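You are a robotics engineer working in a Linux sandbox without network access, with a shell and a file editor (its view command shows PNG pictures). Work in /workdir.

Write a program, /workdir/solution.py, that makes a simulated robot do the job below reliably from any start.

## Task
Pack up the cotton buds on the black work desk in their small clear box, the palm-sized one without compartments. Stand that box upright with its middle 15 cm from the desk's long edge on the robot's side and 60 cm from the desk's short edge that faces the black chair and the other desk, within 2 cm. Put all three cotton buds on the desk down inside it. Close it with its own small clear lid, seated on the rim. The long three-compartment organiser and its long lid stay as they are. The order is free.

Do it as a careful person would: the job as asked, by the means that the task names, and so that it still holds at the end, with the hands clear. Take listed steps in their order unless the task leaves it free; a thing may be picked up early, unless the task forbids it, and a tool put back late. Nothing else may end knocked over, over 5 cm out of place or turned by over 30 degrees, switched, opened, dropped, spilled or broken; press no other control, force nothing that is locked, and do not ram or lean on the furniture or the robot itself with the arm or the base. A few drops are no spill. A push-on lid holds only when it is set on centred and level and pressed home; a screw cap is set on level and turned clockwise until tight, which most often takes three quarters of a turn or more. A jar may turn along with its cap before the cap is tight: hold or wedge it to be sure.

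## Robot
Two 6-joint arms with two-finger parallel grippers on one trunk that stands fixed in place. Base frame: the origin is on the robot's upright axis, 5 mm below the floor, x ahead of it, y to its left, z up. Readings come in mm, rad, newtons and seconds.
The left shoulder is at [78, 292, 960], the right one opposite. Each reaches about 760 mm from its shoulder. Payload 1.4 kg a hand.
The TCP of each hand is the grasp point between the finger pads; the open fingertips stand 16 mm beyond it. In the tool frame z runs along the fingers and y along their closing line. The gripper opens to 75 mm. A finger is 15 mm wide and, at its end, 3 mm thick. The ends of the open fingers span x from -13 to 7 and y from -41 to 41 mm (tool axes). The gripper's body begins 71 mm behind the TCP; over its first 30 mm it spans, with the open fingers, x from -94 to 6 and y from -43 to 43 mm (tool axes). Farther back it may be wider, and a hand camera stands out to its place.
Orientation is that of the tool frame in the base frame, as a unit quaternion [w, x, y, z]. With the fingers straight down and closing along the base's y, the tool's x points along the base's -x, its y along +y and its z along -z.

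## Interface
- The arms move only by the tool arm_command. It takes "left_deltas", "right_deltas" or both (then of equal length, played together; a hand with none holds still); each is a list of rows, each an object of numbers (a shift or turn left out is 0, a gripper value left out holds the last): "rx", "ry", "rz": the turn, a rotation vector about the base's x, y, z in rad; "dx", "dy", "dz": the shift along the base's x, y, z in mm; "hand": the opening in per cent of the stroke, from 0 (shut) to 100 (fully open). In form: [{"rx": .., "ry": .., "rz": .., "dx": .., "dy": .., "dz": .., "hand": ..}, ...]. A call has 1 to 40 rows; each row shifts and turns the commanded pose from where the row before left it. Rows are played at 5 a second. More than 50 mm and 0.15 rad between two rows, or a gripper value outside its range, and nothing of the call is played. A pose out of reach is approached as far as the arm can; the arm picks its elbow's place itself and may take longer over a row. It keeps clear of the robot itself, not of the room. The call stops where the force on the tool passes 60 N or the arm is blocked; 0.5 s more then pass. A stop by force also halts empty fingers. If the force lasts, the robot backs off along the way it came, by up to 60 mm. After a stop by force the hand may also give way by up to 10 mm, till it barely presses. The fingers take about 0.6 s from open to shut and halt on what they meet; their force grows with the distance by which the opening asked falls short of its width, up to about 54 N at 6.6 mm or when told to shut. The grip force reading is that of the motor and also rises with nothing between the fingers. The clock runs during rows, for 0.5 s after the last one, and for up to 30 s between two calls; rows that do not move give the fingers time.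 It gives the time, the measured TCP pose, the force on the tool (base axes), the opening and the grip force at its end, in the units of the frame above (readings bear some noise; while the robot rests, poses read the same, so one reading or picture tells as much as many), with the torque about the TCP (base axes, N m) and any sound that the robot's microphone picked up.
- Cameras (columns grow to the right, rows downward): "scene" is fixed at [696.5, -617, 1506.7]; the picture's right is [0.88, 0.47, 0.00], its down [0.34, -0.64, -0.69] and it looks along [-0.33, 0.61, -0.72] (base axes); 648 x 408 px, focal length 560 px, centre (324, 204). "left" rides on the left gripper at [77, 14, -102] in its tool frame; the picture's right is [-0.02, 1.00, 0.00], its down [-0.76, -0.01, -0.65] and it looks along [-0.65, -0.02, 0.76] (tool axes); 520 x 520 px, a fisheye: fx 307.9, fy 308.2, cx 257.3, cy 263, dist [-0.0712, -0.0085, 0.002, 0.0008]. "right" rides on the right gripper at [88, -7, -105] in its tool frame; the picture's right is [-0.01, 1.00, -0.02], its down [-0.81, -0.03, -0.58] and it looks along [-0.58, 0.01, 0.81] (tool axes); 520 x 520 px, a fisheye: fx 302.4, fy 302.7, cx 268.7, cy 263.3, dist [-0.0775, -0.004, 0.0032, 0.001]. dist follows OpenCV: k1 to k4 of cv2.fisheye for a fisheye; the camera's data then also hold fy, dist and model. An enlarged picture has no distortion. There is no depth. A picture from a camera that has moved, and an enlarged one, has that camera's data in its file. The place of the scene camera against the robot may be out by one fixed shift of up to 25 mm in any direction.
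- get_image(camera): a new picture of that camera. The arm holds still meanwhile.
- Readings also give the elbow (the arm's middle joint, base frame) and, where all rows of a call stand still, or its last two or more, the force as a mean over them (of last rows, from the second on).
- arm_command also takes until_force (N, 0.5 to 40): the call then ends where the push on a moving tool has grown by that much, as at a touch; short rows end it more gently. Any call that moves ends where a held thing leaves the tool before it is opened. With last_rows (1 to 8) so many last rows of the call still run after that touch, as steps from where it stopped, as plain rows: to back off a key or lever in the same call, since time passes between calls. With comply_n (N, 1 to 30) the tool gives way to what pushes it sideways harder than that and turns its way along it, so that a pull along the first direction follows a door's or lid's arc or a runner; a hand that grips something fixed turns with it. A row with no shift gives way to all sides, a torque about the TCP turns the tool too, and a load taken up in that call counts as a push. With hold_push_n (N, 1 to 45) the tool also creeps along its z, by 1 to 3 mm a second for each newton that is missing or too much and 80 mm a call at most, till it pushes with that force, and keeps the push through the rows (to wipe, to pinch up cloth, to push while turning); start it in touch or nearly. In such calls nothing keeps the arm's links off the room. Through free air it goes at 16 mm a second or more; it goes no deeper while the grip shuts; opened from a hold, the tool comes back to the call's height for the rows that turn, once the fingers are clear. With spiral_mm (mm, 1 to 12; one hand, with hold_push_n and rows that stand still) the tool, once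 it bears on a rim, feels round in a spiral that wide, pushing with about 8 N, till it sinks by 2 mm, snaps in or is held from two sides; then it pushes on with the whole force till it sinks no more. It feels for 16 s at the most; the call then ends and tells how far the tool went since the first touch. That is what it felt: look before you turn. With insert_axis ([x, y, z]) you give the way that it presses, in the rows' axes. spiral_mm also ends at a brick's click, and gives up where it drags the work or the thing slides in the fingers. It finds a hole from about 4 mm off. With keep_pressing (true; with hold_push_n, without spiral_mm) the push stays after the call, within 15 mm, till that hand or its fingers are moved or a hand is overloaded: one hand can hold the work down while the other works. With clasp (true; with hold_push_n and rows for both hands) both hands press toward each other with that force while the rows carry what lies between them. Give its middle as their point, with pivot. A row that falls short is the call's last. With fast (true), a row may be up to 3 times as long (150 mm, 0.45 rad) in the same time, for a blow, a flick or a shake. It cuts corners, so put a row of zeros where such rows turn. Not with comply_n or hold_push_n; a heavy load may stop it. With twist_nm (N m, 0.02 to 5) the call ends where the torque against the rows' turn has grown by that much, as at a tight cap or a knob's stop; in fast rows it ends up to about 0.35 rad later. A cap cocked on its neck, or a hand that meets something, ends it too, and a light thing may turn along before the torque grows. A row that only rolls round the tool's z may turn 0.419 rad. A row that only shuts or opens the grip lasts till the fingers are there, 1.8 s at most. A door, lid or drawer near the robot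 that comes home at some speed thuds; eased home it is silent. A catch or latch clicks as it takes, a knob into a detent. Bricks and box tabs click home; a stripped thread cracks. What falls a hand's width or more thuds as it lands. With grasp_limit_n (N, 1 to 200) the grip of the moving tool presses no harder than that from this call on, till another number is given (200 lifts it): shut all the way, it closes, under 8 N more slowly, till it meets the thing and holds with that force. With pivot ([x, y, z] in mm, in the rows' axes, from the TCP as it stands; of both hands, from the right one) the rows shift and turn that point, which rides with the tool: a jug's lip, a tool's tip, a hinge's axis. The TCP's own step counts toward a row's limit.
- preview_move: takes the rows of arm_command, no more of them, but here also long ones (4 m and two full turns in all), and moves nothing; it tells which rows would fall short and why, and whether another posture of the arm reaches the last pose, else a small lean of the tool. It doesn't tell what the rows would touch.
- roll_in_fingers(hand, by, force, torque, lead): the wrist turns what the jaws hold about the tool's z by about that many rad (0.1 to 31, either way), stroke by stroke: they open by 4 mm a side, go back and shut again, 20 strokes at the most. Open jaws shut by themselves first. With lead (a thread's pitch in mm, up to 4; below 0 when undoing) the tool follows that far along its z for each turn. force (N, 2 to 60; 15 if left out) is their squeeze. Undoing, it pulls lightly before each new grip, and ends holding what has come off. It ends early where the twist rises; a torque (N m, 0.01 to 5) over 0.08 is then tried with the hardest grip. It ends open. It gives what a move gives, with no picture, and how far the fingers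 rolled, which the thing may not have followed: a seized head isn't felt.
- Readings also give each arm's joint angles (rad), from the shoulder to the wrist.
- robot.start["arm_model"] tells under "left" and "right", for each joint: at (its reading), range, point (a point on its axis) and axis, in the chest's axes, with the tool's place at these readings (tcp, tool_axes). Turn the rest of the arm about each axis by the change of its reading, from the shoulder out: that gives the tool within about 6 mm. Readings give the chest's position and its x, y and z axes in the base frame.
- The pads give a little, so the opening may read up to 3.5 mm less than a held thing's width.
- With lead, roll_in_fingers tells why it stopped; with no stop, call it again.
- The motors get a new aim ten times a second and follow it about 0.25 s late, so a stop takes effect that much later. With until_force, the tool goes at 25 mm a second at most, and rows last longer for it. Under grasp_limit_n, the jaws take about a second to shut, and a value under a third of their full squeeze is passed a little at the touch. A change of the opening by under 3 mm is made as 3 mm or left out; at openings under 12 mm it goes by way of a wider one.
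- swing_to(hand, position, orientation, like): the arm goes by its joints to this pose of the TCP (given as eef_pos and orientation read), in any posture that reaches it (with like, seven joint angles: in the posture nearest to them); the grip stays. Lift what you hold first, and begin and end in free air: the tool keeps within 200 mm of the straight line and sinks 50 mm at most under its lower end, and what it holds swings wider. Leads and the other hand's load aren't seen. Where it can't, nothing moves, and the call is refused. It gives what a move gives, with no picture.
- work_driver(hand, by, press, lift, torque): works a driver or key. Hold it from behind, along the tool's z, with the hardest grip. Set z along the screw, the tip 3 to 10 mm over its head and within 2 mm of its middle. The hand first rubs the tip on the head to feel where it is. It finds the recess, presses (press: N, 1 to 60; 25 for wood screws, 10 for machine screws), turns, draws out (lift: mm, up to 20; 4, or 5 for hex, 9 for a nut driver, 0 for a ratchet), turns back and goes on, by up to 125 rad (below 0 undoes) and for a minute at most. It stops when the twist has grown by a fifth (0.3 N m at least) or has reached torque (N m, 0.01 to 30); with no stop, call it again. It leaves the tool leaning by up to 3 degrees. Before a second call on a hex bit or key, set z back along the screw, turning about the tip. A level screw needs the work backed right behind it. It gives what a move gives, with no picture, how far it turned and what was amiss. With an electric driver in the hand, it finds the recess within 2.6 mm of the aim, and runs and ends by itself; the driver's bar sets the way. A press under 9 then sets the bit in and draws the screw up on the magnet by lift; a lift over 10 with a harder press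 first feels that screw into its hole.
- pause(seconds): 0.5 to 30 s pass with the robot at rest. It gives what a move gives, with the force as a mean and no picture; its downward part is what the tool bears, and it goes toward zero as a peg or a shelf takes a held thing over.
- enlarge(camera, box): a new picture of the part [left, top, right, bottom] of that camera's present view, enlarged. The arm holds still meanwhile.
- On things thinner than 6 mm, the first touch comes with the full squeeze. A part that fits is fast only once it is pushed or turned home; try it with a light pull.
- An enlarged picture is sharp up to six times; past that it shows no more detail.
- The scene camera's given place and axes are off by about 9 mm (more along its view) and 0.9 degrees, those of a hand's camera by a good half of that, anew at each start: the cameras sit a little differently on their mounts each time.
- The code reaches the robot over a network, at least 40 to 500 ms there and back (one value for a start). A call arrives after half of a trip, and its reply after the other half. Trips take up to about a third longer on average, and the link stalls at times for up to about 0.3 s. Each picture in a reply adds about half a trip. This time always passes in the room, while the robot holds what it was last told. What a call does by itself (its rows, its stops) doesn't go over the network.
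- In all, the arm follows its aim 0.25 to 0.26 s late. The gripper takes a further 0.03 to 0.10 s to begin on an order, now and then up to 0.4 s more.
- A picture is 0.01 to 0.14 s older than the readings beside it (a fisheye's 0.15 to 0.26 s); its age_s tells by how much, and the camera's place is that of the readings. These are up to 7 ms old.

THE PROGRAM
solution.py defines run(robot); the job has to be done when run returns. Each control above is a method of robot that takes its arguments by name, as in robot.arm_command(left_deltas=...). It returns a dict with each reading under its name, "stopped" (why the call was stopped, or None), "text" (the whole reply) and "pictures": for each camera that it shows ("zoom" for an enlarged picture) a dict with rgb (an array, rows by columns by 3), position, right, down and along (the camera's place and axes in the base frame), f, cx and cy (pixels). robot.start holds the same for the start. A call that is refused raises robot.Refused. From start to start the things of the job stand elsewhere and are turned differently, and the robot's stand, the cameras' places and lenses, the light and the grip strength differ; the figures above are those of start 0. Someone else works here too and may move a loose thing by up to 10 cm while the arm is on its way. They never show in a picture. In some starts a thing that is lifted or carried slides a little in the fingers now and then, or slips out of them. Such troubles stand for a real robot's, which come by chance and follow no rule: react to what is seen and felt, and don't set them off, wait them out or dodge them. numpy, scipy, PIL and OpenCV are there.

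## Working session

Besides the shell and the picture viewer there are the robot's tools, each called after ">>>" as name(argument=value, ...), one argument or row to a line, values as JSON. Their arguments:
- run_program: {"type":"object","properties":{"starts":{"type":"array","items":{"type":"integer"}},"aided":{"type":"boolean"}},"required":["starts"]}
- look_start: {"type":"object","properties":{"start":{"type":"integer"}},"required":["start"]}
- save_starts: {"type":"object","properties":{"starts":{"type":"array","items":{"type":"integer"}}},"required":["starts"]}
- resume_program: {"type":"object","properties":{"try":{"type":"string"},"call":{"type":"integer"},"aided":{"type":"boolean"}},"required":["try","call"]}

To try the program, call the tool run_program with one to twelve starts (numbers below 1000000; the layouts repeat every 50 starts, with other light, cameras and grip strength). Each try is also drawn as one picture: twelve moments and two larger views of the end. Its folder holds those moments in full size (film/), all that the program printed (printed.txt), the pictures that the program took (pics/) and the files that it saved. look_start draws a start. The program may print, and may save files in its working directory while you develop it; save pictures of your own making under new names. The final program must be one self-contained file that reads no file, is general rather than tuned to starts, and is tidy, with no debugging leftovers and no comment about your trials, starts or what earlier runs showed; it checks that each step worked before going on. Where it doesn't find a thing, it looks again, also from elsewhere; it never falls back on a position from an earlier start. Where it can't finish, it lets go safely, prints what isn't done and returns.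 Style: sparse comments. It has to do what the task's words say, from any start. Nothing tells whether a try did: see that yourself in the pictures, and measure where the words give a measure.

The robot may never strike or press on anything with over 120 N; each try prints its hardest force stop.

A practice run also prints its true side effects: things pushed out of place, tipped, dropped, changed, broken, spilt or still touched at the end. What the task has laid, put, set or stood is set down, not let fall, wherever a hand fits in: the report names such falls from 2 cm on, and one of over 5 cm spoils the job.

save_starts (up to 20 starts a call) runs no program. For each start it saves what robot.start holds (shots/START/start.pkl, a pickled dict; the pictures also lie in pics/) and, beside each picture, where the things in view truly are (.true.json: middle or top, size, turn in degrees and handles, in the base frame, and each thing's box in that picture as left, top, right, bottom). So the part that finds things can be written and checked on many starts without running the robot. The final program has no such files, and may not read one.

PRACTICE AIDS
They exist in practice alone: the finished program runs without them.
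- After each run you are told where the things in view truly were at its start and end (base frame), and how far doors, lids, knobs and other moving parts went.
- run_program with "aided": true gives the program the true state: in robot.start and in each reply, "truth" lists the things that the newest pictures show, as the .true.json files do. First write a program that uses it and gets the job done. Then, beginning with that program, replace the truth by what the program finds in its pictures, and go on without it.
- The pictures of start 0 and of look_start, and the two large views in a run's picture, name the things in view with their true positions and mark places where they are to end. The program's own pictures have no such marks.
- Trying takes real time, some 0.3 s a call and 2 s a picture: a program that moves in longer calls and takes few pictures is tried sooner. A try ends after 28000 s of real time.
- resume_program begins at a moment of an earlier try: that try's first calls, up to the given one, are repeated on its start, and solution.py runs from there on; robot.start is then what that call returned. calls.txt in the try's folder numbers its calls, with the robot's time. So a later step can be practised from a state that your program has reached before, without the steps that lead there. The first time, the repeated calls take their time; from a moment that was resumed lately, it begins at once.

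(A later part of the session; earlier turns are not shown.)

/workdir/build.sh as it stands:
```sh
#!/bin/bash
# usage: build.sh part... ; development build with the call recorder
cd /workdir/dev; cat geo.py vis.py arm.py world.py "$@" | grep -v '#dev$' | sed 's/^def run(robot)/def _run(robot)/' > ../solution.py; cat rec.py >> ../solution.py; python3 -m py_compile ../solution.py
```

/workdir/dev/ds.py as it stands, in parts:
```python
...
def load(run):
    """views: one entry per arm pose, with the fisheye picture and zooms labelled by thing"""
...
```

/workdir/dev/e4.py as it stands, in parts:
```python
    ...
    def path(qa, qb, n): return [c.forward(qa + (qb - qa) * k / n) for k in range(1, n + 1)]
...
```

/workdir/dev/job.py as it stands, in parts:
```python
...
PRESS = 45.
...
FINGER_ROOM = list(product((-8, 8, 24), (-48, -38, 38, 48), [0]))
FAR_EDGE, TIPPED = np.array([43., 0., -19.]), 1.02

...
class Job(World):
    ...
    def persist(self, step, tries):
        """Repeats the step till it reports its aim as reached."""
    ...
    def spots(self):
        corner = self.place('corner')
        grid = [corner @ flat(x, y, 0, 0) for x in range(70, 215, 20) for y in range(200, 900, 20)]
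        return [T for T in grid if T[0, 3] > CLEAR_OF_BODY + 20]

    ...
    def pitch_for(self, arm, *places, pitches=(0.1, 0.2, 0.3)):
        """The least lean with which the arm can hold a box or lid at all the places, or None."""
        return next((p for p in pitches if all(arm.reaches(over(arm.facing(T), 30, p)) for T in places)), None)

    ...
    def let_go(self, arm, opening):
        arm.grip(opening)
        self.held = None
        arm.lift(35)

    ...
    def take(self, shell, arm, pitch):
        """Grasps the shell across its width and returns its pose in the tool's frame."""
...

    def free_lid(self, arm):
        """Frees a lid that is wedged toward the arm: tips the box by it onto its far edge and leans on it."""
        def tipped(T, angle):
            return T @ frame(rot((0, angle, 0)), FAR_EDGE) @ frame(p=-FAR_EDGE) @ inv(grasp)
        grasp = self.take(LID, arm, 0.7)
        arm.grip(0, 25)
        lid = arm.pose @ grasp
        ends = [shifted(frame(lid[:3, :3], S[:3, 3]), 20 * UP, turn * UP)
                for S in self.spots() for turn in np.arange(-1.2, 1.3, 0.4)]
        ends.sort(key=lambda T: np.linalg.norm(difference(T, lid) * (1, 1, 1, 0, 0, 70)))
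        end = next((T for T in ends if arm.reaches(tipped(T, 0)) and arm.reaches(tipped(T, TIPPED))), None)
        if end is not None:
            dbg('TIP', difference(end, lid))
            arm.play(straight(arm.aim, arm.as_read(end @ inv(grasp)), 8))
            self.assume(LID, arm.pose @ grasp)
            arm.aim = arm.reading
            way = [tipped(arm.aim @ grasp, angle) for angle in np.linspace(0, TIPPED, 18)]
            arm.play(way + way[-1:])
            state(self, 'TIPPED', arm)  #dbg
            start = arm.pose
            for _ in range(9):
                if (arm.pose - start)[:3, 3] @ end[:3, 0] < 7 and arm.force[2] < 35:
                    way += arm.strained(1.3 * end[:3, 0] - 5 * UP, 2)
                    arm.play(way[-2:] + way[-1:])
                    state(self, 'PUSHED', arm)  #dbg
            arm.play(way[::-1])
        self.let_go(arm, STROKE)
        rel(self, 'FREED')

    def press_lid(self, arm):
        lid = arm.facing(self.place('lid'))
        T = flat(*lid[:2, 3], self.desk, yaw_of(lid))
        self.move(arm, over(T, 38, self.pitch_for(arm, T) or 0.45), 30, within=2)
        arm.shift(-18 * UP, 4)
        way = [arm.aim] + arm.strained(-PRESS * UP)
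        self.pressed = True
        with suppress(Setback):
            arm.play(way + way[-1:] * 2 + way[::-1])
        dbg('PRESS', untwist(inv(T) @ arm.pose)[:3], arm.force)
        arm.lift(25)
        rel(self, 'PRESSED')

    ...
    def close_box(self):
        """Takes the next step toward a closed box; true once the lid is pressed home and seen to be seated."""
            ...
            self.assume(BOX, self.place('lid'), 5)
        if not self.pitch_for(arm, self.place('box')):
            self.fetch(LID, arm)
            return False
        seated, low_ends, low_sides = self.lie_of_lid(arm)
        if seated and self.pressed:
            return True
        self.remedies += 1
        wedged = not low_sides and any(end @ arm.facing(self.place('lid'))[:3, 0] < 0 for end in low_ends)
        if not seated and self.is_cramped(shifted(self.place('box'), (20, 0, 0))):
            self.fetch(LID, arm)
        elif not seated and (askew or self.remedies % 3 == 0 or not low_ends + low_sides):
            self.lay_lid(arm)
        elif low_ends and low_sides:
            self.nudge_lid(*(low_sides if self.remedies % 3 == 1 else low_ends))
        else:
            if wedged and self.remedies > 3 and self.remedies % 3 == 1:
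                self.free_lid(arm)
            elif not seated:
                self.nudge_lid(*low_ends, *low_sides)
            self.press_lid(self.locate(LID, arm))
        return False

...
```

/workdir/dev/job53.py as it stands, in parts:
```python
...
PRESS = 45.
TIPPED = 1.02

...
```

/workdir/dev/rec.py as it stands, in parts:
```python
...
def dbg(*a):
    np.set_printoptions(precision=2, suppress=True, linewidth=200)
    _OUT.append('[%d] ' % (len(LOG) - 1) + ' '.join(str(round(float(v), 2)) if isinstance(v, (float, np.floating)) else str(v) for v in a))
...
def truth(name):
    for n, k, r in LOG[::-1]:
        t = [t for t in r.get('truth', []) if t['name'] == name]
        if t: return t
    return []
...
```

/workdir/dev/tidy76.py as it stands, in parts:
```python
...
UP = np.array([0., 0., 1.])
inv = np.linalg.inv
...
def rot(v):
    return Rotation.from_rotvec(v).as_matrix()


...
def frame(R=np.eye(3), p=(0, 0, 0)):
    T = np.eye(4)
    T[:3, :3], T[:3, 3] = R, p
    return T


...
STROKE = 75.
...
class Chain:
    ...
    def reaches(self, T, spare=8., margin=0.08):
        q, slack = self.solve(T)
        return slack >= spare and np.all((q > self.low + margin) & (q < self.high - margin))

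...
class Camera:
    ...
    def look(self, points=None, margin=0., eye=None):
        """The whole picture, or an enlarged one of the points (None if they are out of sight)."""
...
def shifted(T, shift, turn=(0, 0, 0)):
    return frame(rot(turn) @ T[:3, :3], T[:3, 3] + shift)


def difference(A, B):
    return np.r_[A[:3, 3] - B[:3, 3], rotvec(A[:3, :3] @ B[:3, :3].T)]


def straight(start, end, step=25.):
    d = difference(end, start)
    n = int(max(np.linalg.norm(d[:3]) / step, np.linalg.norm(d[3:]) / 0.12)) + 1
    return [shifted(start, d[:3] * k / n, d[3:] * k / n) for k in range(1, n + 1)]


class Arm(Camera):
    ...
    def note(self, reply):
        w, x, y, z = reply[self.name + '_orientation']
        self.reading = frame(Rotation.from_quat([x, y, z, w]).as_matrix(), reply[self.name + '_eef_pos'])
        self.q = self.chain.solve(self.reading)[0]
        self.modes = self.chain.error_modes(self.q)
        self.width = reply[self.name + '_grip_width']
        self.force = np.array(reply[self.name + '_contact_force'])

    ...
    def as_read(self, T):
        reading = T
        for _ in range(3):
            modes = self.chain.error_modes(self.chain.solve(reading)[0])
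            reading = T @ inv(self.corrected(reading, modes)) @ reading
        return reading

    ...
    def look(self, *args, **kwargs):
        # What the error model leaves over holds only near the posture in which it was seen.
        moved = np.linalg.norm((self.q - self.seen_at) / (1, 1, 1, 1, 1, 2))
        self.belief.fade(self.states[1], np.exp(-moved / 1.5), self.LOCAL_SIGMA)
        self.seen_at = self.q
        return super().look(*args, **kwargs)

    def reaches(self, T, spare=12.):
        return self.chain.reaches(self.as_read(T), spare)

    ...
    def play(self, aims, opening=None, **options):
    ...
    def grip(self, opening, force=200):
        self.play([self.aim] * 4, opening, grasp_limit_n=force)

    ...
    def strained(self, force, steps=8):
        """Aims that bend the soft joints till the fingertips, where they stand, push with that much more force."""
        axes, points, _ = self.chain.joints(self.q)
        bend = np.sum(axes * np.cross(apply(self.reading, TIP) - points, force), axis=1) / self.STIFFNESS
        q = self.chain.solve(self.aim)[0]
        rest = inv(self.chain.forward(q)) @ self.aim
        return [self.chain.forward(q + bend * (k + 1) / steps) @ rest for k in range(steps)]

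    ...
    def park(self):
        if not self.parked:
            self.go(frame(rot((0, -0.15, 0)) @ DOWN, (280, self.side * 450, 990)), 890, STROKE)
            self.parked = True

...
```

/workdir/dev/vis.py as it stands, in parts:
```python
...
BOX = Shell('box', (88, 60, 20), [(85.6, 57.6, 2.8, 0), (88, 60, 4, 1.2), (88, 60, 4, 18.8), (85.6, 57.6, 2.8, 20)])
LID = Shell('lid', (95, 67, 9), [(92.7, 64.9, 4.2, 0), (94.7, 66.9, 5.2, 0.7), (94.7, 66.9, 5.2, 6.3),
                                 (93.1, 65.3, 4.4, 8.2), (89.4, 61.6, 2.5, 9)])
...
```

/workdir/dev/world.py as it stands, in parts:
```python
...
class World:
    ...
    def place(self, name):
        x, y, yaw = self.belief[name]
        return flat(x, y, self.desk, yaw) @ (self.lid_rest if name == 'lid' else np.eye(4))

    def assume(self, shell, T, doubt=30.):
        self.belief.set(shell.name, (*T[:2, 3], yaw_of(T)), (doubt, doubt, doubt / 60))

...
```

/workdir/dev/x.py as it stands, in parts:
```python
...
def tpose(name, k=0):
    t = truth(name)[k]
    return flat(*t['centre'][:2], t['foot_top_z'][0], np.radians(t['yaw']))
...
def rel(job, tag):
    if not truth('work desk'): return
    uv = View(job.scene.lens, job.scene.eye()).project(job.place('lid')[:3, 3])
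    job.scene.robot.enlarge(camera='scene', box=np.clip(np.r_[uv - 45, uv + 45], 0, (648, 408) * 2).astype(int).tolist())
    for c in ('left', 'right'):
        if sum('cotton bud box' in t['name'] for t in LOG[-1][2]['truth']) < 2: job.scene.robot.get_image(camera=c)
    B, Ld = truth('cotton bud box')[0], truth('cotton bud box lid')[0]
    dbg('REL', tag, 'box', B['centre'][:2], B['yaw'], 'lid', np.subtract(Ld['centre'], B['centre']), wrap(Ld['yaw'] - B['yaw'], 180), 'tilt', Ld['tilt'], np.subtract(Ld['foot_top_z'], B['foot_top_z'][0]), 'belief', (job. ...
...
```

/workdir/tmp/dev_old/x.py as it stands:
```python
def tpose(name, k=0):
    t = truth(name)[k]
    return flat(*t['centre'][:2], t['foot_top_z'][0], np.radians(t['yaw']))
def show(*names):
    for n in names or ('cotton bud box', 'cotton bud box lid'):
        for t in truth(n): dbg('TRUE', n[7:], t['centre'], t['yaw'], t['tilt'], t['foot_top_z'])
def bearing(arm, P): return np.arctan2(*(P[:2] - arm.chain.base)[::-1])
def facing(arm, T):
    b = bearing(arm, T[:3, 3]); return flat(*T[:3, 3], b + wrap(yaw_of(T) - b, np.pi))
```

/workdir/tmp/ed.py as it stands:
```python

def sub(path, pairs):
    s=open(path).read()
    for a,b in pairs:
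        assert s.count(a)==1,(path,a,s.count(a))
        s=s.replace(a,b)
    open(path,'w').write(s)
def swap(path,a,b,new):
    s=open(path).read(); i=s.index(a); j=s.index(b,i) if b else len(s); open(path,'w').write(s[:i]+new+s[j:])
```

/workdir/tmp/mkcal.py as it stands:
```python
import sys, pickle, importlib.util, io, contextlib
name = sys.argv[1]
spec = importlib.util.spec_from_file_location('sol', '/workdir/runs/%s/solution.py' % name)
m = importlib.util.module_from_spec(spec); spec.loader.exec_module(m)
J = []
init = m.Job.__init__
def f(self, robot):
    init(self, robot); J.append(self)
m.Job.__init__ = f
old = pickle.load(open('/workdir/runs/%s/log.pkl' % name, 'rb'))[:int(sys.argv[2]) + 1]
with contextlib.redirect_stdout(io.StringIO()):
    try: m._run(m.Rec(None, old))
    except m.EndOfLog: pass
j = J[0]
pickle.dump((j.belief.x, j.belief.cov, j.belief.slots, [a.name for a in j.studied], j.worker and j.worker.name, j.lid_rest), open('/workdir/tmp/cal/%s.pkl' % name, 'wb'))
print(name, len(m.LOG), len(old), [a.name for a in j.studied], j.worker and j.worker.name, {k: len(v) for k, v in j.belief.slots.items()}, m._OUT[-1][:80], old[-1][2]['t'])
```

```bash
cd /workdir && sed -i "s/, old\[-1\]\[2\]\['t'\])/)/" tmp/mkcal.py && python3 - <<'E'
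import pickle,glob
for f in sorted(glob.glob('tmp/cal/*.pkl')):
    x,c,s,st,w,rest=pickle.load(open(f,'rb')); print(f,len(x),st,w,x[s['lid']].round(1),rest[2,3].round(1))
import sys; sys.path.insert(0,'tmp')
from ed import sub
src=open('dev/job.py').read()
a=src.index('    def free_lid'); b=src.index('    def press_lid')
new='''    def free_lid(self, arm, side):
        """Frees a lid that is wedged toward that side: tips the box by it onto the opposite edge and leans on it."""
        def tipped(T, angle):
            return T @ frame(rot(angle * np.cross(UP, ahead)), edge) @ frame(p=-edge) @ inv(grasp)
        ahead = np.round(-side @ arm.facing(self.place('lid'))[:3, :3])
        edge = (ahead / 2 - UP) * (BOX.size - (2, 2, 1))
        grasp = self.take(LID, arm, 0.7 if ahead[0] > 0 else self.pitch_for(arm, self.place('lid')) or 0.35)
        arm.grip(0, 25)
        lid = arm.pose @ grasp
        ends = [shifted(frame(lid[:3, :3], S[:3, 3]), 20 * UP, turn * UP)
                for S in self.spots() for turn in np.arange(-1.2, 1.3, 0.4)]
        ends.sort(key=lambda T: np.linalg.norm(difference(T, lid) * (1, 1, 1, 0, 0, 70)))
        end = next((T for T in ends if arm.reaches(tipped(T, 0)) and arm.reaches(tipped(T, TIPPED))), None)
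        if end is not None:
            dbg('TIP', ahead, difference(end, lid))
            arm.play(straight(arm.aim, arm.as_read(end @ inv(grasp)), 8))
            self.assume(LID, arm.pose @ grasp)
            arm.aim = arm.reading
            way = [tipped(arm.aim @ grasp, angle) for angle in np.linspace(0, TIPPED, 18)]
            arm.play(way + way[-1:])
            state(self, 'TIPPED', arm)  #dbg
            start, lengthwise = arm.pose, ahead[0] * end[:3, 0]
            for _ in range(10):
                given = (arm.pose - start)[:3, 3] @ lengthwise
                if given < 20 and arm.force[2] < 38:
                    way += arm.strained(1.3 * (1 - given / 7) * lengthwise - 5 * UP, 2)
                    arm.play(way[-2:] + way[-1:])
                    state(self, 'PUSHED %.1f' % ((arm.pose - start)[:3, 3] @ end[:3, :3] @ ahead), arm)  #dbg
            arm.play(way[::-1])
        self.let_go(arm, STROKE)
        rel(self, 'FREED')

'''
open('dev/job.py','w').write(src[:a]+new+src[b:])
sub('dev/job.py',[("FAR_EDGE, TIPPED = np.array([43., 0., -19.]), 1.02","TIPPED = 1.02"),
("        wedged = not low_sides and any(end @ arm.facing(self.place('lid'))[:3, 0] < 0 for end in low_ends)\n",""),
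("""            if wedged and self.remedies > 3 and self.remedies % 3 == 1:
                self.free_lid(arm)
""","""            if not seated and self.remedies > 3 and self.remedies % 3 == 1:
                self.free_lid(arm, *low_ends, *low_sides)
""")])
E
cat > dev/e37.py <<'E'
def state(self, tag, arm):
    rel(self, tag); B, Ld = truth('cotton bud box')[0], truth('cotton bud box lid')[0]
    print(tag, np.int_(B['centre']), 'tilts', B['tilt'], Ld['tilt'], 'rel', np.int_(np.subtract(Ld['centre'], B['centre'])), np.int_(arm.force), np.degrees(np.arccos(-arm.reading[2, 2])).round(1))
def borrowed(robot):
    import glob
    robot.get_image(camera='scene')
    P = np.array(truth('cotton bud box lid')[0]['centre'][:2]) if truth('cotton bud box lid') else None
    name = open('/workdir/args.txt').read().split()[0]
    now, robot.start = robot.start, _pickle.load(open('/workdir/runs/%s/log.pkl' % name, 'rb'))[0][2]
    job = Job(robot); robot.start = now
    job.belief.x, job.belief.cov, job.belief.slots, studied, worker, job.lid_rest = _pickle.load(open('/workdir/tmp/cal/%s.pkl' % name, 'rb'))
    for a in job.arms: a.note(now); a.aim = a.reading; a.parked = a.name != worker
    job.studied, job.worker, job.lid_lifted = [a for a in job.arms if a.name in studied], getattr(job, worker), True
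    robot.get_image(camera=worker)
    job.assume(LID, tpose('cotton bud box lid'), 5); job.assume(BOX, tpose('cotton bud box'), 5)
    job.worker.park(); job.scene.look()
    return job
def _run(robot):
    job = borrowed(robot)
    job.remedies = 3
    lie = job.lie_of_lid
    def told(arm):
        r = lie(arm); print('LIE', r[0], np.round(r[1], 1), np.round(r[2], 1)); return r
    job.lie_of_lid = told
    try: job.close_box()
    except Setback as e: print('SETBACK', e)
    print('\n'.join(l.split('belief')[0] for l in _OUT if 'TIP ' in l or 'FREED' in l or 'PRESSED' in l or 'NUDGE' in l))
E
./build.sh x.py job.py e37.py; echo 080_start42 > args.txt
```

```text
tmp/cal/052_start121.pkl 68 ['right', 'left'] left [488.3 120.3  -0. ] 17.4
tmp/cal/055_start51.pkl 68 ['right'] right [ 3.84e+02 -8.58e+01 -2.00e-01] 15.9
tmp/cal/058_start101.pkl 68 ['right', 'left'] right [358.5  37.1   0. ] 18.3
tmp/cal/058_start117.pkl 68 ['right', 'left'] left [ 4.57e+02 -1.67e+01  1.00e-01] 17.1
tmp/cal/058_start51.pkl 68 ['right', 'left'] right [3.58e+02 3.43e+01 1.00e-01] 18.3
tmp/cal/070_start218.pkl 68 ['left', 'right'] None [4.815e+02 1.783e+02 1.000e-01] 16.7
tmp/cal/071_start261.pkl 68 ['right', 'left'] left [ 5.095e+02  1.236e+02 -1.000e-01] 17.3
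tmp/cal/072_start327.pkl 68 ['right', 'left'] right [ 532.1 -194.1    0. ] 16.5
tmp/cal/080_start42.pkl 68 ['right', 'left'] right [ 4.844e+02 -1.596e+02 -1.000e-01] 15.8
tmp/cal/083_start300.pkl 68 ['right'] right [ 488.2 -123.1    0. ] 17.2
tmp/cal/083_start302.pkl 68 ['right'] right [ 4.409e+02 -1.443e+02 -1.000e-01] 19.2
```

>>> resume_program(
  try="078_start42",
  call=366,
  aided=true,
)

```text
start 42: the program ran to its end; ended at 963 s after 5 calls; force stops 0; side effects: none; picture: runs/084_start42/film.png
truly, at the start (base frame, mm): cotton bud box middle [425.0, -257.0, 763.0], turned -3.0 degrees; work desk top [736.0, 31.0, 753.0], turned -91.0 degrees; cotton bud middle [553.0, 216.0, 755.0], turned -42.0 degrees; cotton bud middle [412.0, -52.0, 755.0], turned 125.0 degrees; cotton bud middle [646.0, 118.0, 755.0], turned -170.0 degrees; cotton bud box lid middle [654.0, -6.0, 758.0], turned 2.0 degrees
truly, at the end (base frame, mm): cotton bud box middle [532.0, 157.0, 763.0], turned 4.0 degrees; work desk top [736.0, 31.0, 753.0], turned -91.0 degrees; cotton bud middle [530.0, 145.0, 759.0], turned 4.0 degrees; cotton bud middle [528.0, 173.0, 759.0], turned 2.0 degrees; cotton bud middle [528.0, 162.0, 759.0], turned -178.0 degrees; cotton bud box lid middle [528.0, 156.0, 776.0], turned 4.0 degrees; practice tile middle [678.0, 318.0, 758.0], turned -50.0 degrees; pink bead pouch middle [814.0, -48.0, 757.0]; silver stud pouch middle [818.0, -123.0, 756.0]; empty film wrapper middle [838.0, -182.0, 756.0], its own corners [[800.0, -168.0, 758.0], [800.0, -189.0, 754.0], [874.0, -197.0, 758.0], [876.0, -175.0, 754.0]], 87% lying open; nail sticker sheet middle [736.0, -334.0, 754.0], its own corners [[713.0, -380.0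, 754.0], [774.0, -369.0, 754.0], [760.0, -289.0, 754.0], [699.0, -299.0, 754.0]], 100% lying open; clear box lid middle [883.0, 109.0, 760.0], turned -93.0 degrees; black bead pouch middle [827.0, -273.0, 760.0]; pearl bead pouch middle [869.0, -247.0, 756.0]; sixty second key middle [706.0, 486.0, 843.0], slid to -0.0 (shut 0.0, open 2.0); gold stud pouch middle [856.0, -363.0, 757.0]
truly, parts that move: sixty second key slides from 0 (shut) to 2 (open) mm: -0 at the start, -0 to -0 on the way, -0 at the end; thirty second key slides from 0 (shut) to 2 (open) mm: -0 at the start, -0 to -0 on the way, -0 at the end
SETBACK a pose was out of reach
```

```bash
cd /workdir && python3 - <<'E'
import sys; sys.path.insert(0,'tmp')
from ed import sub
sub('dev/e37.py',[("    for a in job.arms: a.note(now)","    worker = max(('left', 'right'), key=lambda n: np.linalg.norm(np.abs(now[n + '_eef_pos']) - (280, 450, 985)))\n    for a in job.arms: a.note(now)"),
("    name = open('/workdir/args.txt').read().split()[0]\n","""    def off(name):
        run, cal = name.split(':')[0], name.split(':')[-1]
        t = [float(l.split()[1]) for l in open('/workdir/runs/%s/calls.txt' % run.split('@')[0]) if l.split()[0] == run.split('@')[1]]
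        return abs(t[0] - robot.start['t'])
    name = min(open('/workdir/args.txt').read().split(), key=off).split(':')[-1].split('@')[0]
""")])
E
echo "078_start42@366:080_start42 072_start327@309 058_start117@264 058_start101@217 058_start51@204 052_start121@243 055_start51@143 070_start218@384 083_start300@126 083_start302@404 071_start261@206" > args.txt; ./build.sh x.py job.py e37.py
```

```text
(no output)
```

>>> resume_program(
  try="078_start42",
  call=366,
  aided=true,
)

```text
start 42: the program ran to its end; ended at 1060 s after 52 calls; force stops 0; side effects: none; picture: runs/085_start42/film.png
truly, at the start (base frame, mm): cotton bud box middle [425.0, -257.0, 763.0], turned -3.0 degrees; work desk top [736.0, 31.0, 753.0], turned -91.0 degrees; cotton bud middle [553.0, 216.0, 755.0], turned -42.0 degrees; cotton bud middle [412.0, -52.0, 755.0], turned 125.0 degrees; cotton bud middle [646.0, 118.0, 755.0], turned -170.0 degrees; cotton bud box lid middle [654.0, -6.0, 758.0], turned 2.0 degrees
truly, at the end (base frame, mm): cotton bud box middle [470.0, 164.0, 763.0], turned 49.0 degrees; work desk top [736.0, 31.0, 753.0], turned -91.0 degrees; cotton bud middle [480.0, 161.0, 759.0], turned 49.0 degrees; cotton bud middle [459.0, 179.0, 759.0], turned 47.0 degrees; cotton bud middle [467.0, 172.0, 759.0], turned -132.0 degrees; cotton bud box lid middle [469.0, 165.0, 773.0], turned 49.0 degrees; practice tile middle [678.0, 318.0, 758.0], turned -50.0 degrees; sixty second key middle [706.0, 486.0, 843.0], slid to -0.0 (shut 0.0, open 2.0); pink bead pouch middle [814.0, -48.0, 757.0]; clear box lid middle [883.0, 109.0, 760.0], turned -93.0 degrees
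truly, parts that move: thirty second key slides from 0 (shut) to 2 (open) mm: -0 at the start, -0 to -0 on the way, -0 at the end; sixty second key slides from 0 (shut) to 2 (open) mm: -0 at the start, -0 to -0 on the way, -0 at the end
LIE False [[-1.  -0.1 -0. ]] []
TIPPED [490 185 804] tilts 59 56 rel [ 6  7 10] [-7  0  0] 11.9
PUSHED 2.6 [491 188 796] tilts 59 56 rel [ 5  7 10] [-1  0  2] 11.4
PUSHED 4.2 [491 189 796] tilts 59 56 rel [ 5  6 10] [1 0 6] 11.3
PUSHED 4.1 [491 189 796] tilts 59 56 rel [ 5  7 10] [-4  0  9] 11.5
PUSHED 4.5 [491 189 796] tilts 59 56 rel [ 5  7 10] [ 3  0 15] 11.5
PUSHED 5.0 [490 190 796] tilts 59 56 rel [ 6  6 10] [ 4 -1 19] 11.7
PUSHED 5.1 [490 190 796] tilts 60 56 rel [5 7 9] [ 1 -1 22] 11.8
PUSHED 4.4 [490 191 796] tilts 60 56 rel [5 6 9] [ 2 -1 27] 12.1
PUSHED 3.7 [490 191 796] tilts 60 57 rel [5 7 9] [-1 -2 30] 12.5
PUSHED 3.9 [489 191 796] tilts 58 56 rel [5 8 5] [-2 -2 32] 13.1
PUSHED 3.8 [488 192 795] tilts 58 56 rel [6 8 6] [ 1 -2 36] 13.0
[17] TIP [ 1. -0. -0.] [-58.64   9.6    2.32  -0.    -0.     0.8 ]
[44] REL FREED box [470.0, 164.0] 49.0 lid [ 0.  1. 12.] 0.0 tilt 2 [15. 28.] 
[52] REL PRESSED box [470.0, 164.0] 49.0 lid [-1.  1. 10.] 0.0 tilt 0 [15. 25.]
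```

```bash
cd /workdir && python3 - <<'E'
import sys; sys.path.insert(0,'tmp')
from ed import sub
sub('dev/job.py',[("""            for _ in range(10):
                given""","""            for _ in range(12):
                given"""),("arm.force[2] < 38","arm.force[2] < PRESS - 3")])
sub('dev/e37.py',[("    print(tag, np.int_(B['centre']), 'tilts', B['tilt'], Ld['tilt'], 'rel', np.int_(np.subtract(Ld['centre'], B['centre'])), np.int_(arm.force), np.degrees(np.arccos(-arm.reading[2, 2])).round(1))",
"    print(tag[7:], 't%d/%d' % (B['tilt'], Ld['tilt']), 'dz%d' % (Ld['centre'][2] - B['centre'][2]), '%dN' % arm.force[2], end=' | ')")])
E
./build.sh x.py job.py e37.py
```

```text
(no output)
```

>>> resume_program(
  try="083_start300",
  call=126,
  aided=true,
)

```text
start 300: the program ran to its end; ended at 412 s after 56 calls; force stops 0; side effects: none; picture: runs/086_start300/film.png
truly, at the start (base frame, mm): cotton bud box middle [475.0, -127.0, 765.0], turned 4.0 degrees; work desk top [731.0, 139.0, 755.0], turned -87.0 degrees; cotton bud middle [407.0, 264.0, 757.0], turned -177.0 degrees; cotton bud middle [415.0, -27.0, 757.0], turned -77.0 degrees; cotton bud middle [514.0, 349.0, 757.0], turned 104.0 degrees; cotton bud box lid middle [588.0, -124.0, 760.0], turned -56.0 degrees
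truly, at the end (base frame, mm): cotton bud box middle [474.0, -142.0, 765.0], turned -42.0 degrees; work desk top [731.0, 139.0, 755.0], turned -87.0 degrees; cotton bud middle [407.0, 264.0, 757.0], turned -177.0 degrees; cotton bud middle [415.0, -27.0, 757.0], turned -77.0 degrees; cotton bud middle [514.0, 349.0, 757.0], turned 104.0 degrees; cotton bud box lid middle [468.0, -136.0, 777.0], turned -43.0 degrees; black bead pouch middle [843.0, -157.0, 762.0]; silver stud pouch middle [824.0, -8.0, 758.0]; empty film wrapper middle [848.0, -66.0, 758.0], its own corners [[809.0, -54.0, 760.0], [811.0, -76.0, 755.0], [885.0, -78.0, 760.0], [886.0, -56.0, 756.0]], 87% lying open; practice tile middle [598.0, 454.0, 760.0], turned 40.0 degrees; pink bead pouch middle [815.0, 67.0, 758.0]; beige cloth middle [807.0, -366.0, 761.0], its own corners [[889.0, -281.0, 763.0], [882.0, -295.0, 766.0], [883.0, -320.0, 770.0], [885.0, -280.0, 760.0]], 26% lying open; pearl bead pouch middle [884.0, -128.0, 758.0]; sixty second key middle [669.0, 591.0, 845.0], slid to -0.0 (shut 0.0, open 2.0)
truly, parts that move: sixty second key slides from 0 (shut) to 2 (open) mm: -0 at the start, -0 to -0 on the way, -0 at the end
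LIE False [[-1. -0. -0.]] []
 t56/53 dz14 4N | 2.7 t57/53 dz13 9N | 2.9 t56/53 dz13 14N | 2.8 t55/52 dz14 16N | -1.8 t0/4 dz12 7N | 0.9 t0/4 dz12 14N | 1.3 t0/4 dz12 18N | 1.8 t0/4 dz12 23N | 2.1 t0/4 dz12 26N | 2.1 t0/4 dz12 30N | 0.8 t0/4 dz12 33N | 1.3 t0/4 dz12 38N | 2.0 t0/4 dz12 40N | [17] TIP [ 1.  0. -0.] [-29.74  -3.99   2.66   0.    -0.    -0.8 ]
[49] REL FREED box [474.0, -142.0] -42.0 lid [-6.  6. 12.] -1.0 tilt 4 [14. 29.] 
[56] REL PRESSED box [474.0, -142.0] -42.0 lid [-6.  6. 12.] -1.0 tilt 4 [14. 29.]
```

>>> resume_program(
  try="055_start51",
  call=143,
  aided=true,
)

```text
start 51: the program ran to its end; ended at 432 s after 19 calls; force stops 0; side effects: bud box lid is still touched; picture: runs/087_start51/film.png
truly, at the start (base frame, mm): cotton bud box middle [401.0, -124.0, 768.0], turned -3.0 degrees; work desk top [652.0, 47.0, 758.0], turned -91.0 degrees; cotton bud middle [428.0, 196.0, 760.0], turned -139.0 degrees; cotton bud middle [357.0, -3.0, 760.0], turned 64.0 degrees; cotton bud middle [586.0, 70.0, 760.0], turned 91.0 degrees; cotton bud box lid middle [582.0, -150.0, 763.0], turned 29.0 degrees; practice tile middle [559.0, 397.0, 763.0], turned -18.0 degrees
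truly, at the end (base frame, mm): cotton bud box middle [394.0, -150.0, 780.0], turned -9.0 degrees; work desk top [652.0, 47.0, 758.0], turned -91.0 degrees; cotton bud middle [428.0, 196.0, 760.0], turned -139.0 degrees; cotton bud middle [357.0, -3.0, 760.0], turned 64.0 degrees; cotton bud middle [586.0, 70.0, 760.0], turned 91.0 degrees; cotton bud box lid middle [392.0, -160.0, 793.0], turned -10.0 degrees; nail sticker sheet middle [658.0, -317.0, 759.0], its own corners [[635.0, -363.0, 758.0], [696.0, -352.0, 758.0], [681.0, -271.0, 758.0], [620.0, -283.0, 758.0]], 100% lying open; silver stud pouch middle [737.0, -105.0, 761.0]; practice tile middle [559.0, 397.0, 763.0], turned -18.0 degrees; pink bead pouch middle [731.0, -30.0, 761.0]; sixty second key middle [616.0, 502.0, 848.0], slid to -0.0 (shut 0.0, open 2.0); black bead pouch middle [747.0, -255.0, 765.0]; thirty second key middle [617.0, 586.0, 848.0], slid to -0.0 (shut 0.0, open 2.0); pearl bead pouch middle [789.0, -228.0, 761.0]; nail lamp middle [651.0, 544.0, 803.0], turned -91.0 degrees; beige cloth middle [698.0, -461.0, 764.0], its own corners [[785.0, -381.0, 766.0], [778.0, -395.0, 769.0], [777.0, -419.0, 773.0], [782.0, -380.0, 763.0]], 26% lying open
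truly, parts that move: sixty second key slides from 0 (shut) to 2 (open) mm: -0 at the start, -0 to -0 on the way, -0 at the end; thirty second key slides from 0 (shut) to 2 (open) mm: -0 at the start, -0 to -0 on the way, -0 at the end
LIE False [] [[-0.2 -1.  -0. ]]
SETBACK the box was moved
```

>>> resume_program(
  try="058_start101",
  call=217,
  aided=true,
)

```text
start 101: the program ran to its end; ended at 624 s after 20 calls; force stops 0; side effects: none; picture: runs/088_start101/film.png
truly, at the start (base frame, mm): cotton bud box middle [401.0, -124.0, 768.0], turned -3.0 degrees; work desk top [652.0, 47.0, 758.0], turned -91.0 degrees; cotton bud middle [428.0, 196.0, 760.0], turned -139.0 degrees; cotton bud middle [357.0, -3.0, 760.0], turned 64.0 degrees; cotton bud middle [586.0, 70.0, 760.0], turned 91.0 degrees; cotton bud box lid middle [582.0, -150.0, 763.0], turned 29.0 degrees; practice tile middle [559.0, 397.0, 763.0], turned -18.0 degrees; nail sticker sheet middle [658.0, -317.0, 759.0], its own corners [[635.0, -363.0, 758.0], [696.0, -352.0, 758.0], [681.0, -271.0, 758.0], [620.0, -283.0, 758.0]], 100% lying open
truly, at the end (base frame, mm): cotton bud box middle [384.0, 6.0, 768.0], turned 2.0 degrees; work desk top [652.0, 47.0, 758.0], turned -91.0 degrees; cotton bud middle [384.0, -11.0, 764.0], turned -179.0 degrees; cotton bud middle [384.0, 17.0, 764.0], turned 2.0 degrees; cotton bud middle [384.0, 2.0, 764.0], turned -178.0 degrees; cotton bud box lid middle [379.0, 6.0, 780.0], turned 3.0 degrees; pink bead pouch middle [731.0, -30.0, 761.0]; silver stud pouch middle [737.0, -105.0, 761.0]; practice tile middle [559.0, 397.0, 763.0], turned -18.0 degrees; nail sticker sheet middle [658.0, -317.0, 759.0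], its own corners [[635.0, -363.0, 758.0], [696.0, -352.0, 758.0], [681.0, -271.0, 758.0], [620.0, -283.0, 758.0]], 100% lying open; clear box lid middle [800.0, 141.0, 764.0], turned -89.0 degrees
truly, parts that move: sixty second key slides from 0 (shut) to 2 (open) mm: -0 at the start, -0 to -0 on the way, -0 at the end; thirty second key slides from 0 (shut) to 2 (open) mm: -0 at the start, -0 to -0 on the way, -0 at the end
LIE False [[-1. -0. -0.]] []
```

>>> resume_program(
  try="052_start121",
  call=243,
  aided=true,
)

```text
start 121: the program ran to its end; ended at 700 s after 60 calls; force stops 0; side effects: none; picture: runs/089_start121/film.png
truly, at the start (base frame, mm): cotton bud box middle [442.0, -271.0, 768.0], turned -5.0 degrees; work desk top [699.0, 34.0, 758.0], turned -93.0 degrees; cotton bud middle [409.0, 229.0, 760.0], turned 145.0 degrees; cotton bud middle [368.0, -177.0, 760.0], turned -118.0 degrees; cotton bud middle [576.0, 229.0, 760.0], turned 117.0 degrees; cotton bud box lid middle [631.0, 31.0, 762.0], turned -153.0 degrees
truly, at the end (base frame, mm): cotton bud box middle [452.0, 134.0, 768.0], turned 40.0 degrees; work desk top [699.0, 34.0, 758.0], turned -93.0 degrees; cotton bud middle [462.0, 115.0, 764.0], turned -140.0 degrees; cotton bud middle [438.0, 144.0, 764.0], turned -139.0 degrees; cotton bud middle [447.0, 133.0, 764.0], turned -140.0 degrees; cotton bud box lid middle [452.0, 134.0, 777.0], turned -140.0 degrees; practice tile middle [639.0, 346.0, 763.0], turned -40.0 degrees; pink bead pouch middle [775.0, -47.0, 761.0]; clear box lid middle [855.0, 100.0, 764.0], turned -94.0 degrees; silver stud pouch middle [777.0, -122.0, 761.0]
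truly, parts that move: sixty second key slides from 0 (shut) to 2 (open) mm: -0 at the start, -0 to -0 on the way, -0 at the end; thirty second key slides from 0 (shut) to 2 (open) mm: -0 at the start, -0 to -0 on the way, -0 at the end
LIE False [[-1.  0.  0.]] []
 t58/55 dz11 4N | 1.4 t58/55 dz11 9N | 1.8 t58/55 dz11 12N | 2.7 t58/55 dz10 17N | 3.6 t58/55 dz10 21N | 4.1 t58/55 dz10 25N | 3.2 t57/54 dz10 29N | -5.8 t0/0 dz10 18N | -4.0 t0/0 dz10 24N | -2.1 t0/0 dz10 28N | -1.6 t0/0 dz10 31N | -0.6 t0/0 dz10 34N | 1.0 t0/0 dz10 38N | [20] TIP [ 1. -0. -0.] [-53.13  -2.08   2.78  -0.    -0.     0.8 ]
[52] REL FREED box [452.0, 134.0] 40.0 lid [0. 0. 9.] 0.0 tilt 0 [15. 24.] 
[60] REL PRESSED box [452.0, 134.0] 40.0 lid [0. 0. 9.] 0.0 tilt 0 [15. 24.]
```

```bash
cd /workdir && grep -n "def free_lid" -A28 runs/052_start121/solution.py | tail -14; python3 - <<'E'
import sys; sys.path.insert(0,'tmp')
from ed import sub
sub('dev/job.py',[("TIPPED = 1.02","TIPPED = 1.17"),("0.7 if ahead[0] > 0","0.78 if ahead[0] > 0"),("1.3 * (1 - given / 7) * lengthwise","(1 - given / 5) * lengthwise")])
sub('dev/e37.py',[("""    try: job.close_box()
    except Setback as e: print('SETBACK', e)
    print('\\n'.join(l.split('belief')[0] for l in _OUT if 'TIP ' in l or 'FREED' in l or 'PRESSED' in l or 'NUDGE' in l))""",
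"""    try: job.persist(job.close_box, 8); print('CLOSED')
    except GiveUp as e: print('GIVEUP', e)
    print('\\n'.join(re.sub(r'box \\[.*?\\] |\\.0\\b| +(?= )', '', l.split('belief')[0]) for l in _OUT if re.search('TIP |FREE|PRESSED|NUDGE|SETBACK|DRAG', l)))""")])
E
./build.sh x.py job.py e37.py
```

```text
1475-            self.assume(LID, arm.pose @ grasp)
1476-            arm.aim = arm.reading
1477-            way = [tipped(arm.aim @ grasp, angle) for angle in np.linspace(0, TIPPED, 18)]
1478-            arm.play(way + way[-1:])
1479-            rel(self, 'TIPPED')
1480-            push = arm.strained(24 * end[:3, 0] - 28 * UP, 12)
1481-            arm.play(push + push[-1:] + (way + push)[::-1])
1482-        self.let_go(arm, STROKE)
1483-        rel(self, 'FREED')
1484-
1485-    def lay_lid(self, arm):
1486-        """Takes the lid from where it lies and centres it on the box."""
1487-        grasp = self.take(LID, arm, self.pitch_for(arm, self.place('lid'), self.place('box')) or 0.35)
1488-        self.lid_lifted, self.worker, self.remedies = True, arm, []
```

>>> resume_program(
  try="083_start300",
  call=126,
  aided=true,
)

```text
start 300: the program ran to its end; ended at 438 s after 60 calls; force stops 0; side effects: none; picture: runs/090_start300/film.png
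truly, at the start (base frame, mm): cotton bud box middle [475.0, -127.0, 765.0], turned 4.0 degrees; work desk top [731.0, 139.0, 755.0], turned -87.0 degrees; cotton bud middle [407.0, 264.0, 757.0], turned -177.0 degrees; cotton bud middle [415.0, -27.0, 757.0], turned -77.0 degrees; cotton bud middle [514.0, 349.0, 757.0], turned 104.0 degrees; cotton bud box lid middle [588.0, -124.0, 760.0], turned -56.0 degrees
truly, at the end (base frame, mm): cotton bud box middle [497.0, -124.0, 765.0], turned -69.0 degrees; work desk top [731.0, 139.0, 755.0], turned -87.0 degrees; cotton bud middle [407.0, 264.0, 757.0], turned -177.0 degrees; cotton bud middle [415.0, -27.0, 757.0], turned -77.0 degrees; cotton bud middle [514.0, 349.0, 757.0], turned 104.0 degrees; cotton bud box lid middle [497.0, -124.0, 775.0], turned -69.0 degrees; nail sticker sheet middle [758.0, -225.0, 756.0], its own corners [[737.0, -272.0, 755.0], [798.0, -257.0, 755.0], [778.0, -178.0, 755.0], [718.0, -192.0, 755.0]], 100% lying open; black bead pouch middle [843.0, -157.0, 762.0]; silver stud pouch middle [824.0, -8.0, 758.0]; empty film wrapper middle [848.0, -66.0, 758.0], its own corners [[809.0, -54.0, 760.0], [811.0, -76.0, 755.0], [885.0, -78.0, 760.0], [886.0, -56.0, 756.0]], 87% lying open; beige cloth middle [807.0, -366.0, 761.0], its own corners [[889.0, -281.0, 763.0], [882.0, -295.0, 766.0], [883.0, -320.0, 770.0], [885.0, -280.0, 760.0]], 26% lying open; pearl bead pouch middle [884.0, -128.0, 758.0]; pink bead pouch middle [815.0, 67.0, 758.0]; practice tile middle [598.0, 454.0, 760.0], turned 40.0 degrees
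LIE False [[-1. -0. -0.]] []
 t66/62 dz13 3N | 2.1 t66/62 dz12 7N | 3.3 t66/63 dz13 13N | 3.7 t67/63 dz12 16N | 4.0 t67/63 dz12 21N | 3.9 t67/63 dz12 24N | 3.7 t66/63 dz6 26N | 4.2 t65/63 dz5 30N | 4.6 t65/63 dz5 33N | 4.3 t65/63 dz5 39N | 5.1 t65/63 dz5 42N | LIE True [] []
CLOSED
[17] TIP [ 1. 0. -0.] [ 9.8 -2.72 2.67 -0. 0. -1.2 ]
[44] REL FREED -69 lid [ 0. -1. 12.] 0 tilt 2 [15. 28.] 
[52] REL PRESSED -69 lid [ 0. 0. 10.] 0 tilt 0 [15. 24.]
```

>>> resume_program(
  try="055_start51",
  call=143,
  aided=true,
)

```text
start 51: the program ran to its end; ended at 1149 s after 268 calls; force stops 0; side effects: none; picture: runs/091_start51/film.png
truly, at the start (base frame, mm): cotton bud box middle [401.0, -124.0, 768.0], turned -3.0 degrees; work desk top [652.0, 47.0, 758.0], turned -91.0 degrees; cotton bud middle [428.0, 196.0, 760.0], turned -139.0 degrees; cotton bud middle [357.0, -3.0, 760.0], turned 64.0 degrees; cotton bud middle [586.0, 70.0, 760.0], turned 91.0 degrees; cotton bud box lid middle [582.0, -150.0, 763.0], turned 29.0 degrees; practice tile middle [559.0, 397.0, 763.0], turned -18.0 degrees
truly, at the end (base frame, mm): cotton bud box middle [400.0, -30.0, 768.0], turned -10.0 degrees; work desk top [652.0, 47.0, 758.0], turned -91.0 degrees; cotton bud middle [428.0, 196.0, 760.0], turned -139.0 degrees; cotton bud middle [356.0, -2.0, 760.0], turned 65.0 degrees; cotton bud middle [586.0, 70.0, 760.0], turned 91.0 degrees; cotton bud box lid middle [397.0, -42.0, 780.0], turned -11.0 degrees; practice tile middle [559.0, 397.0, 763.0], turned -18.0 degrees; sixty second key middle [616.0, 502.0, 848.0], slid to -0.0 (shut 0.0, open 2.0); nail lamp middle [651.0, 544.0, 803.0], turned -91.0 degrees; clear box lid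 middle [800.0, 141.0, 764.0], turned -89.0 degrees; nail lamp cord middle [798.0, 568.0, 767.0]
truly, parts that move: sixty second key slides from 0 (shut) to 2 (open) mm: -0 at the start, -0 to -0 on the way, -0 at the end; thirty second key slides from 0 (shut) to 2 (open) mm: -0 at the start, -0 to -0 on the way, -0 at the end
LIE False [[-1.   0.2 -0. ]] [[-0.2 -1.  -0. ]]
LIE False [] [[-0.2 -1.  -0. ]]
GIVEUP the box was not found
[19] SETBACK the box was moved
[45] REL FREE -9 lid [ -2. -12. 12.] -1 tilt 6 [14. 30.] 
[50] REL NUDGE -10 lid [ -3. -12. 12.] -1 tilt 6 [14. 30.]
```

>>> resume_program(
  try="052_start121",
  call=243,
  aided=true,
)

```text
start 121: the program ran to its end; ended at 722 s after 66 calls; force stops 0; side effects: none; picture: runs/092_start121/film.png
truly, at the start (base frame, mm): cotton bud box middle [442.0, -271.0, 768.0], turned -5.0 degrees; work desk top [699.0, 34.0, 758.0], turned -93.0 degrees; cotton bud middle [409.0, 229.0, 760.0], turned 145.0 degrees; cotton bud middle [368.0, -177.0, 760.0], turned -118.0 degrees; cotton bud middle [576.0, 229.0, 760.0], turned 117.0 degrees; cotton bud box lid middle [631.0, 31.0, 762.0], turned -153.0 degrees
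truly, at the end (base frame, mm): cotton bud box middle [470.0, 70.0, 768.0], turned 64.0 degrees; work desk top [699.0, 34.0, 758.0], turned -93.0 degrees; cotton bud middle [493.0, 64.0, 764.0], turned -114.0 degrees; cotton bud middle [474.0, 81.0, 764.0], turned -77.0 degrees; cotton bud middle [480.0, 75.0, 766.0], turned -86.0 degrees; cotton bud box lid middle [470.0, 71.0, 777.0], turned -116.0 degrees; pink bead pouch middle [775.0, -47.0, 761.0]; practice tile middle [639.0, 346.0, 763.0], turned -40.0 degrees; silver stud pouch middle [777.0, -122.0, 761.0]; clear box lid middle [855.0, 100.0, 764.0], turned -94.0 degrees; empty film wrapper middle [794.0, -182.0, 760.0], its own corners [[757.0, -166.0, 763.0], [756.0, -188.0, 758.0], [831.0, -198.0, 763.0], [833.0, -176.0, 759.0]], 87% lying open
LIE False [[-1.  0.  0.]] []
 t66/63 dz9 2N | 1.4 t66/63 dz9 7N | 2.1 t67/63 dz9 11N | 2.9 t67/64 dz9 16N | 3.6 t67/64 dz9 19N | 5.9 t68/65 dz4 23N | 5.3 t68/65 dz4 27N | 4.9 t68/65 dz4 31N | 5.9 t70/67 dz4 34N | 10.2 t80/78 dz2 27N | 10.1 t80/78 dz2 33N | 10.2 t80/78 dz2 37N | 10.5 t80/78 dz2 42N | LIE True [] []
CLOSED
[18] TIP [ 1. -0. -0.] [ 6.61 -5.38 2.46 -0. -0. 1.2 ]
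[50] REL FREED 64 lid [ 0. 0. 11.] 0 tilt 3 [15. 28.] 
[58] REL PRESSED 64 lid [0. 1. 9.] 0 tilt 0 [15. 24.]
```

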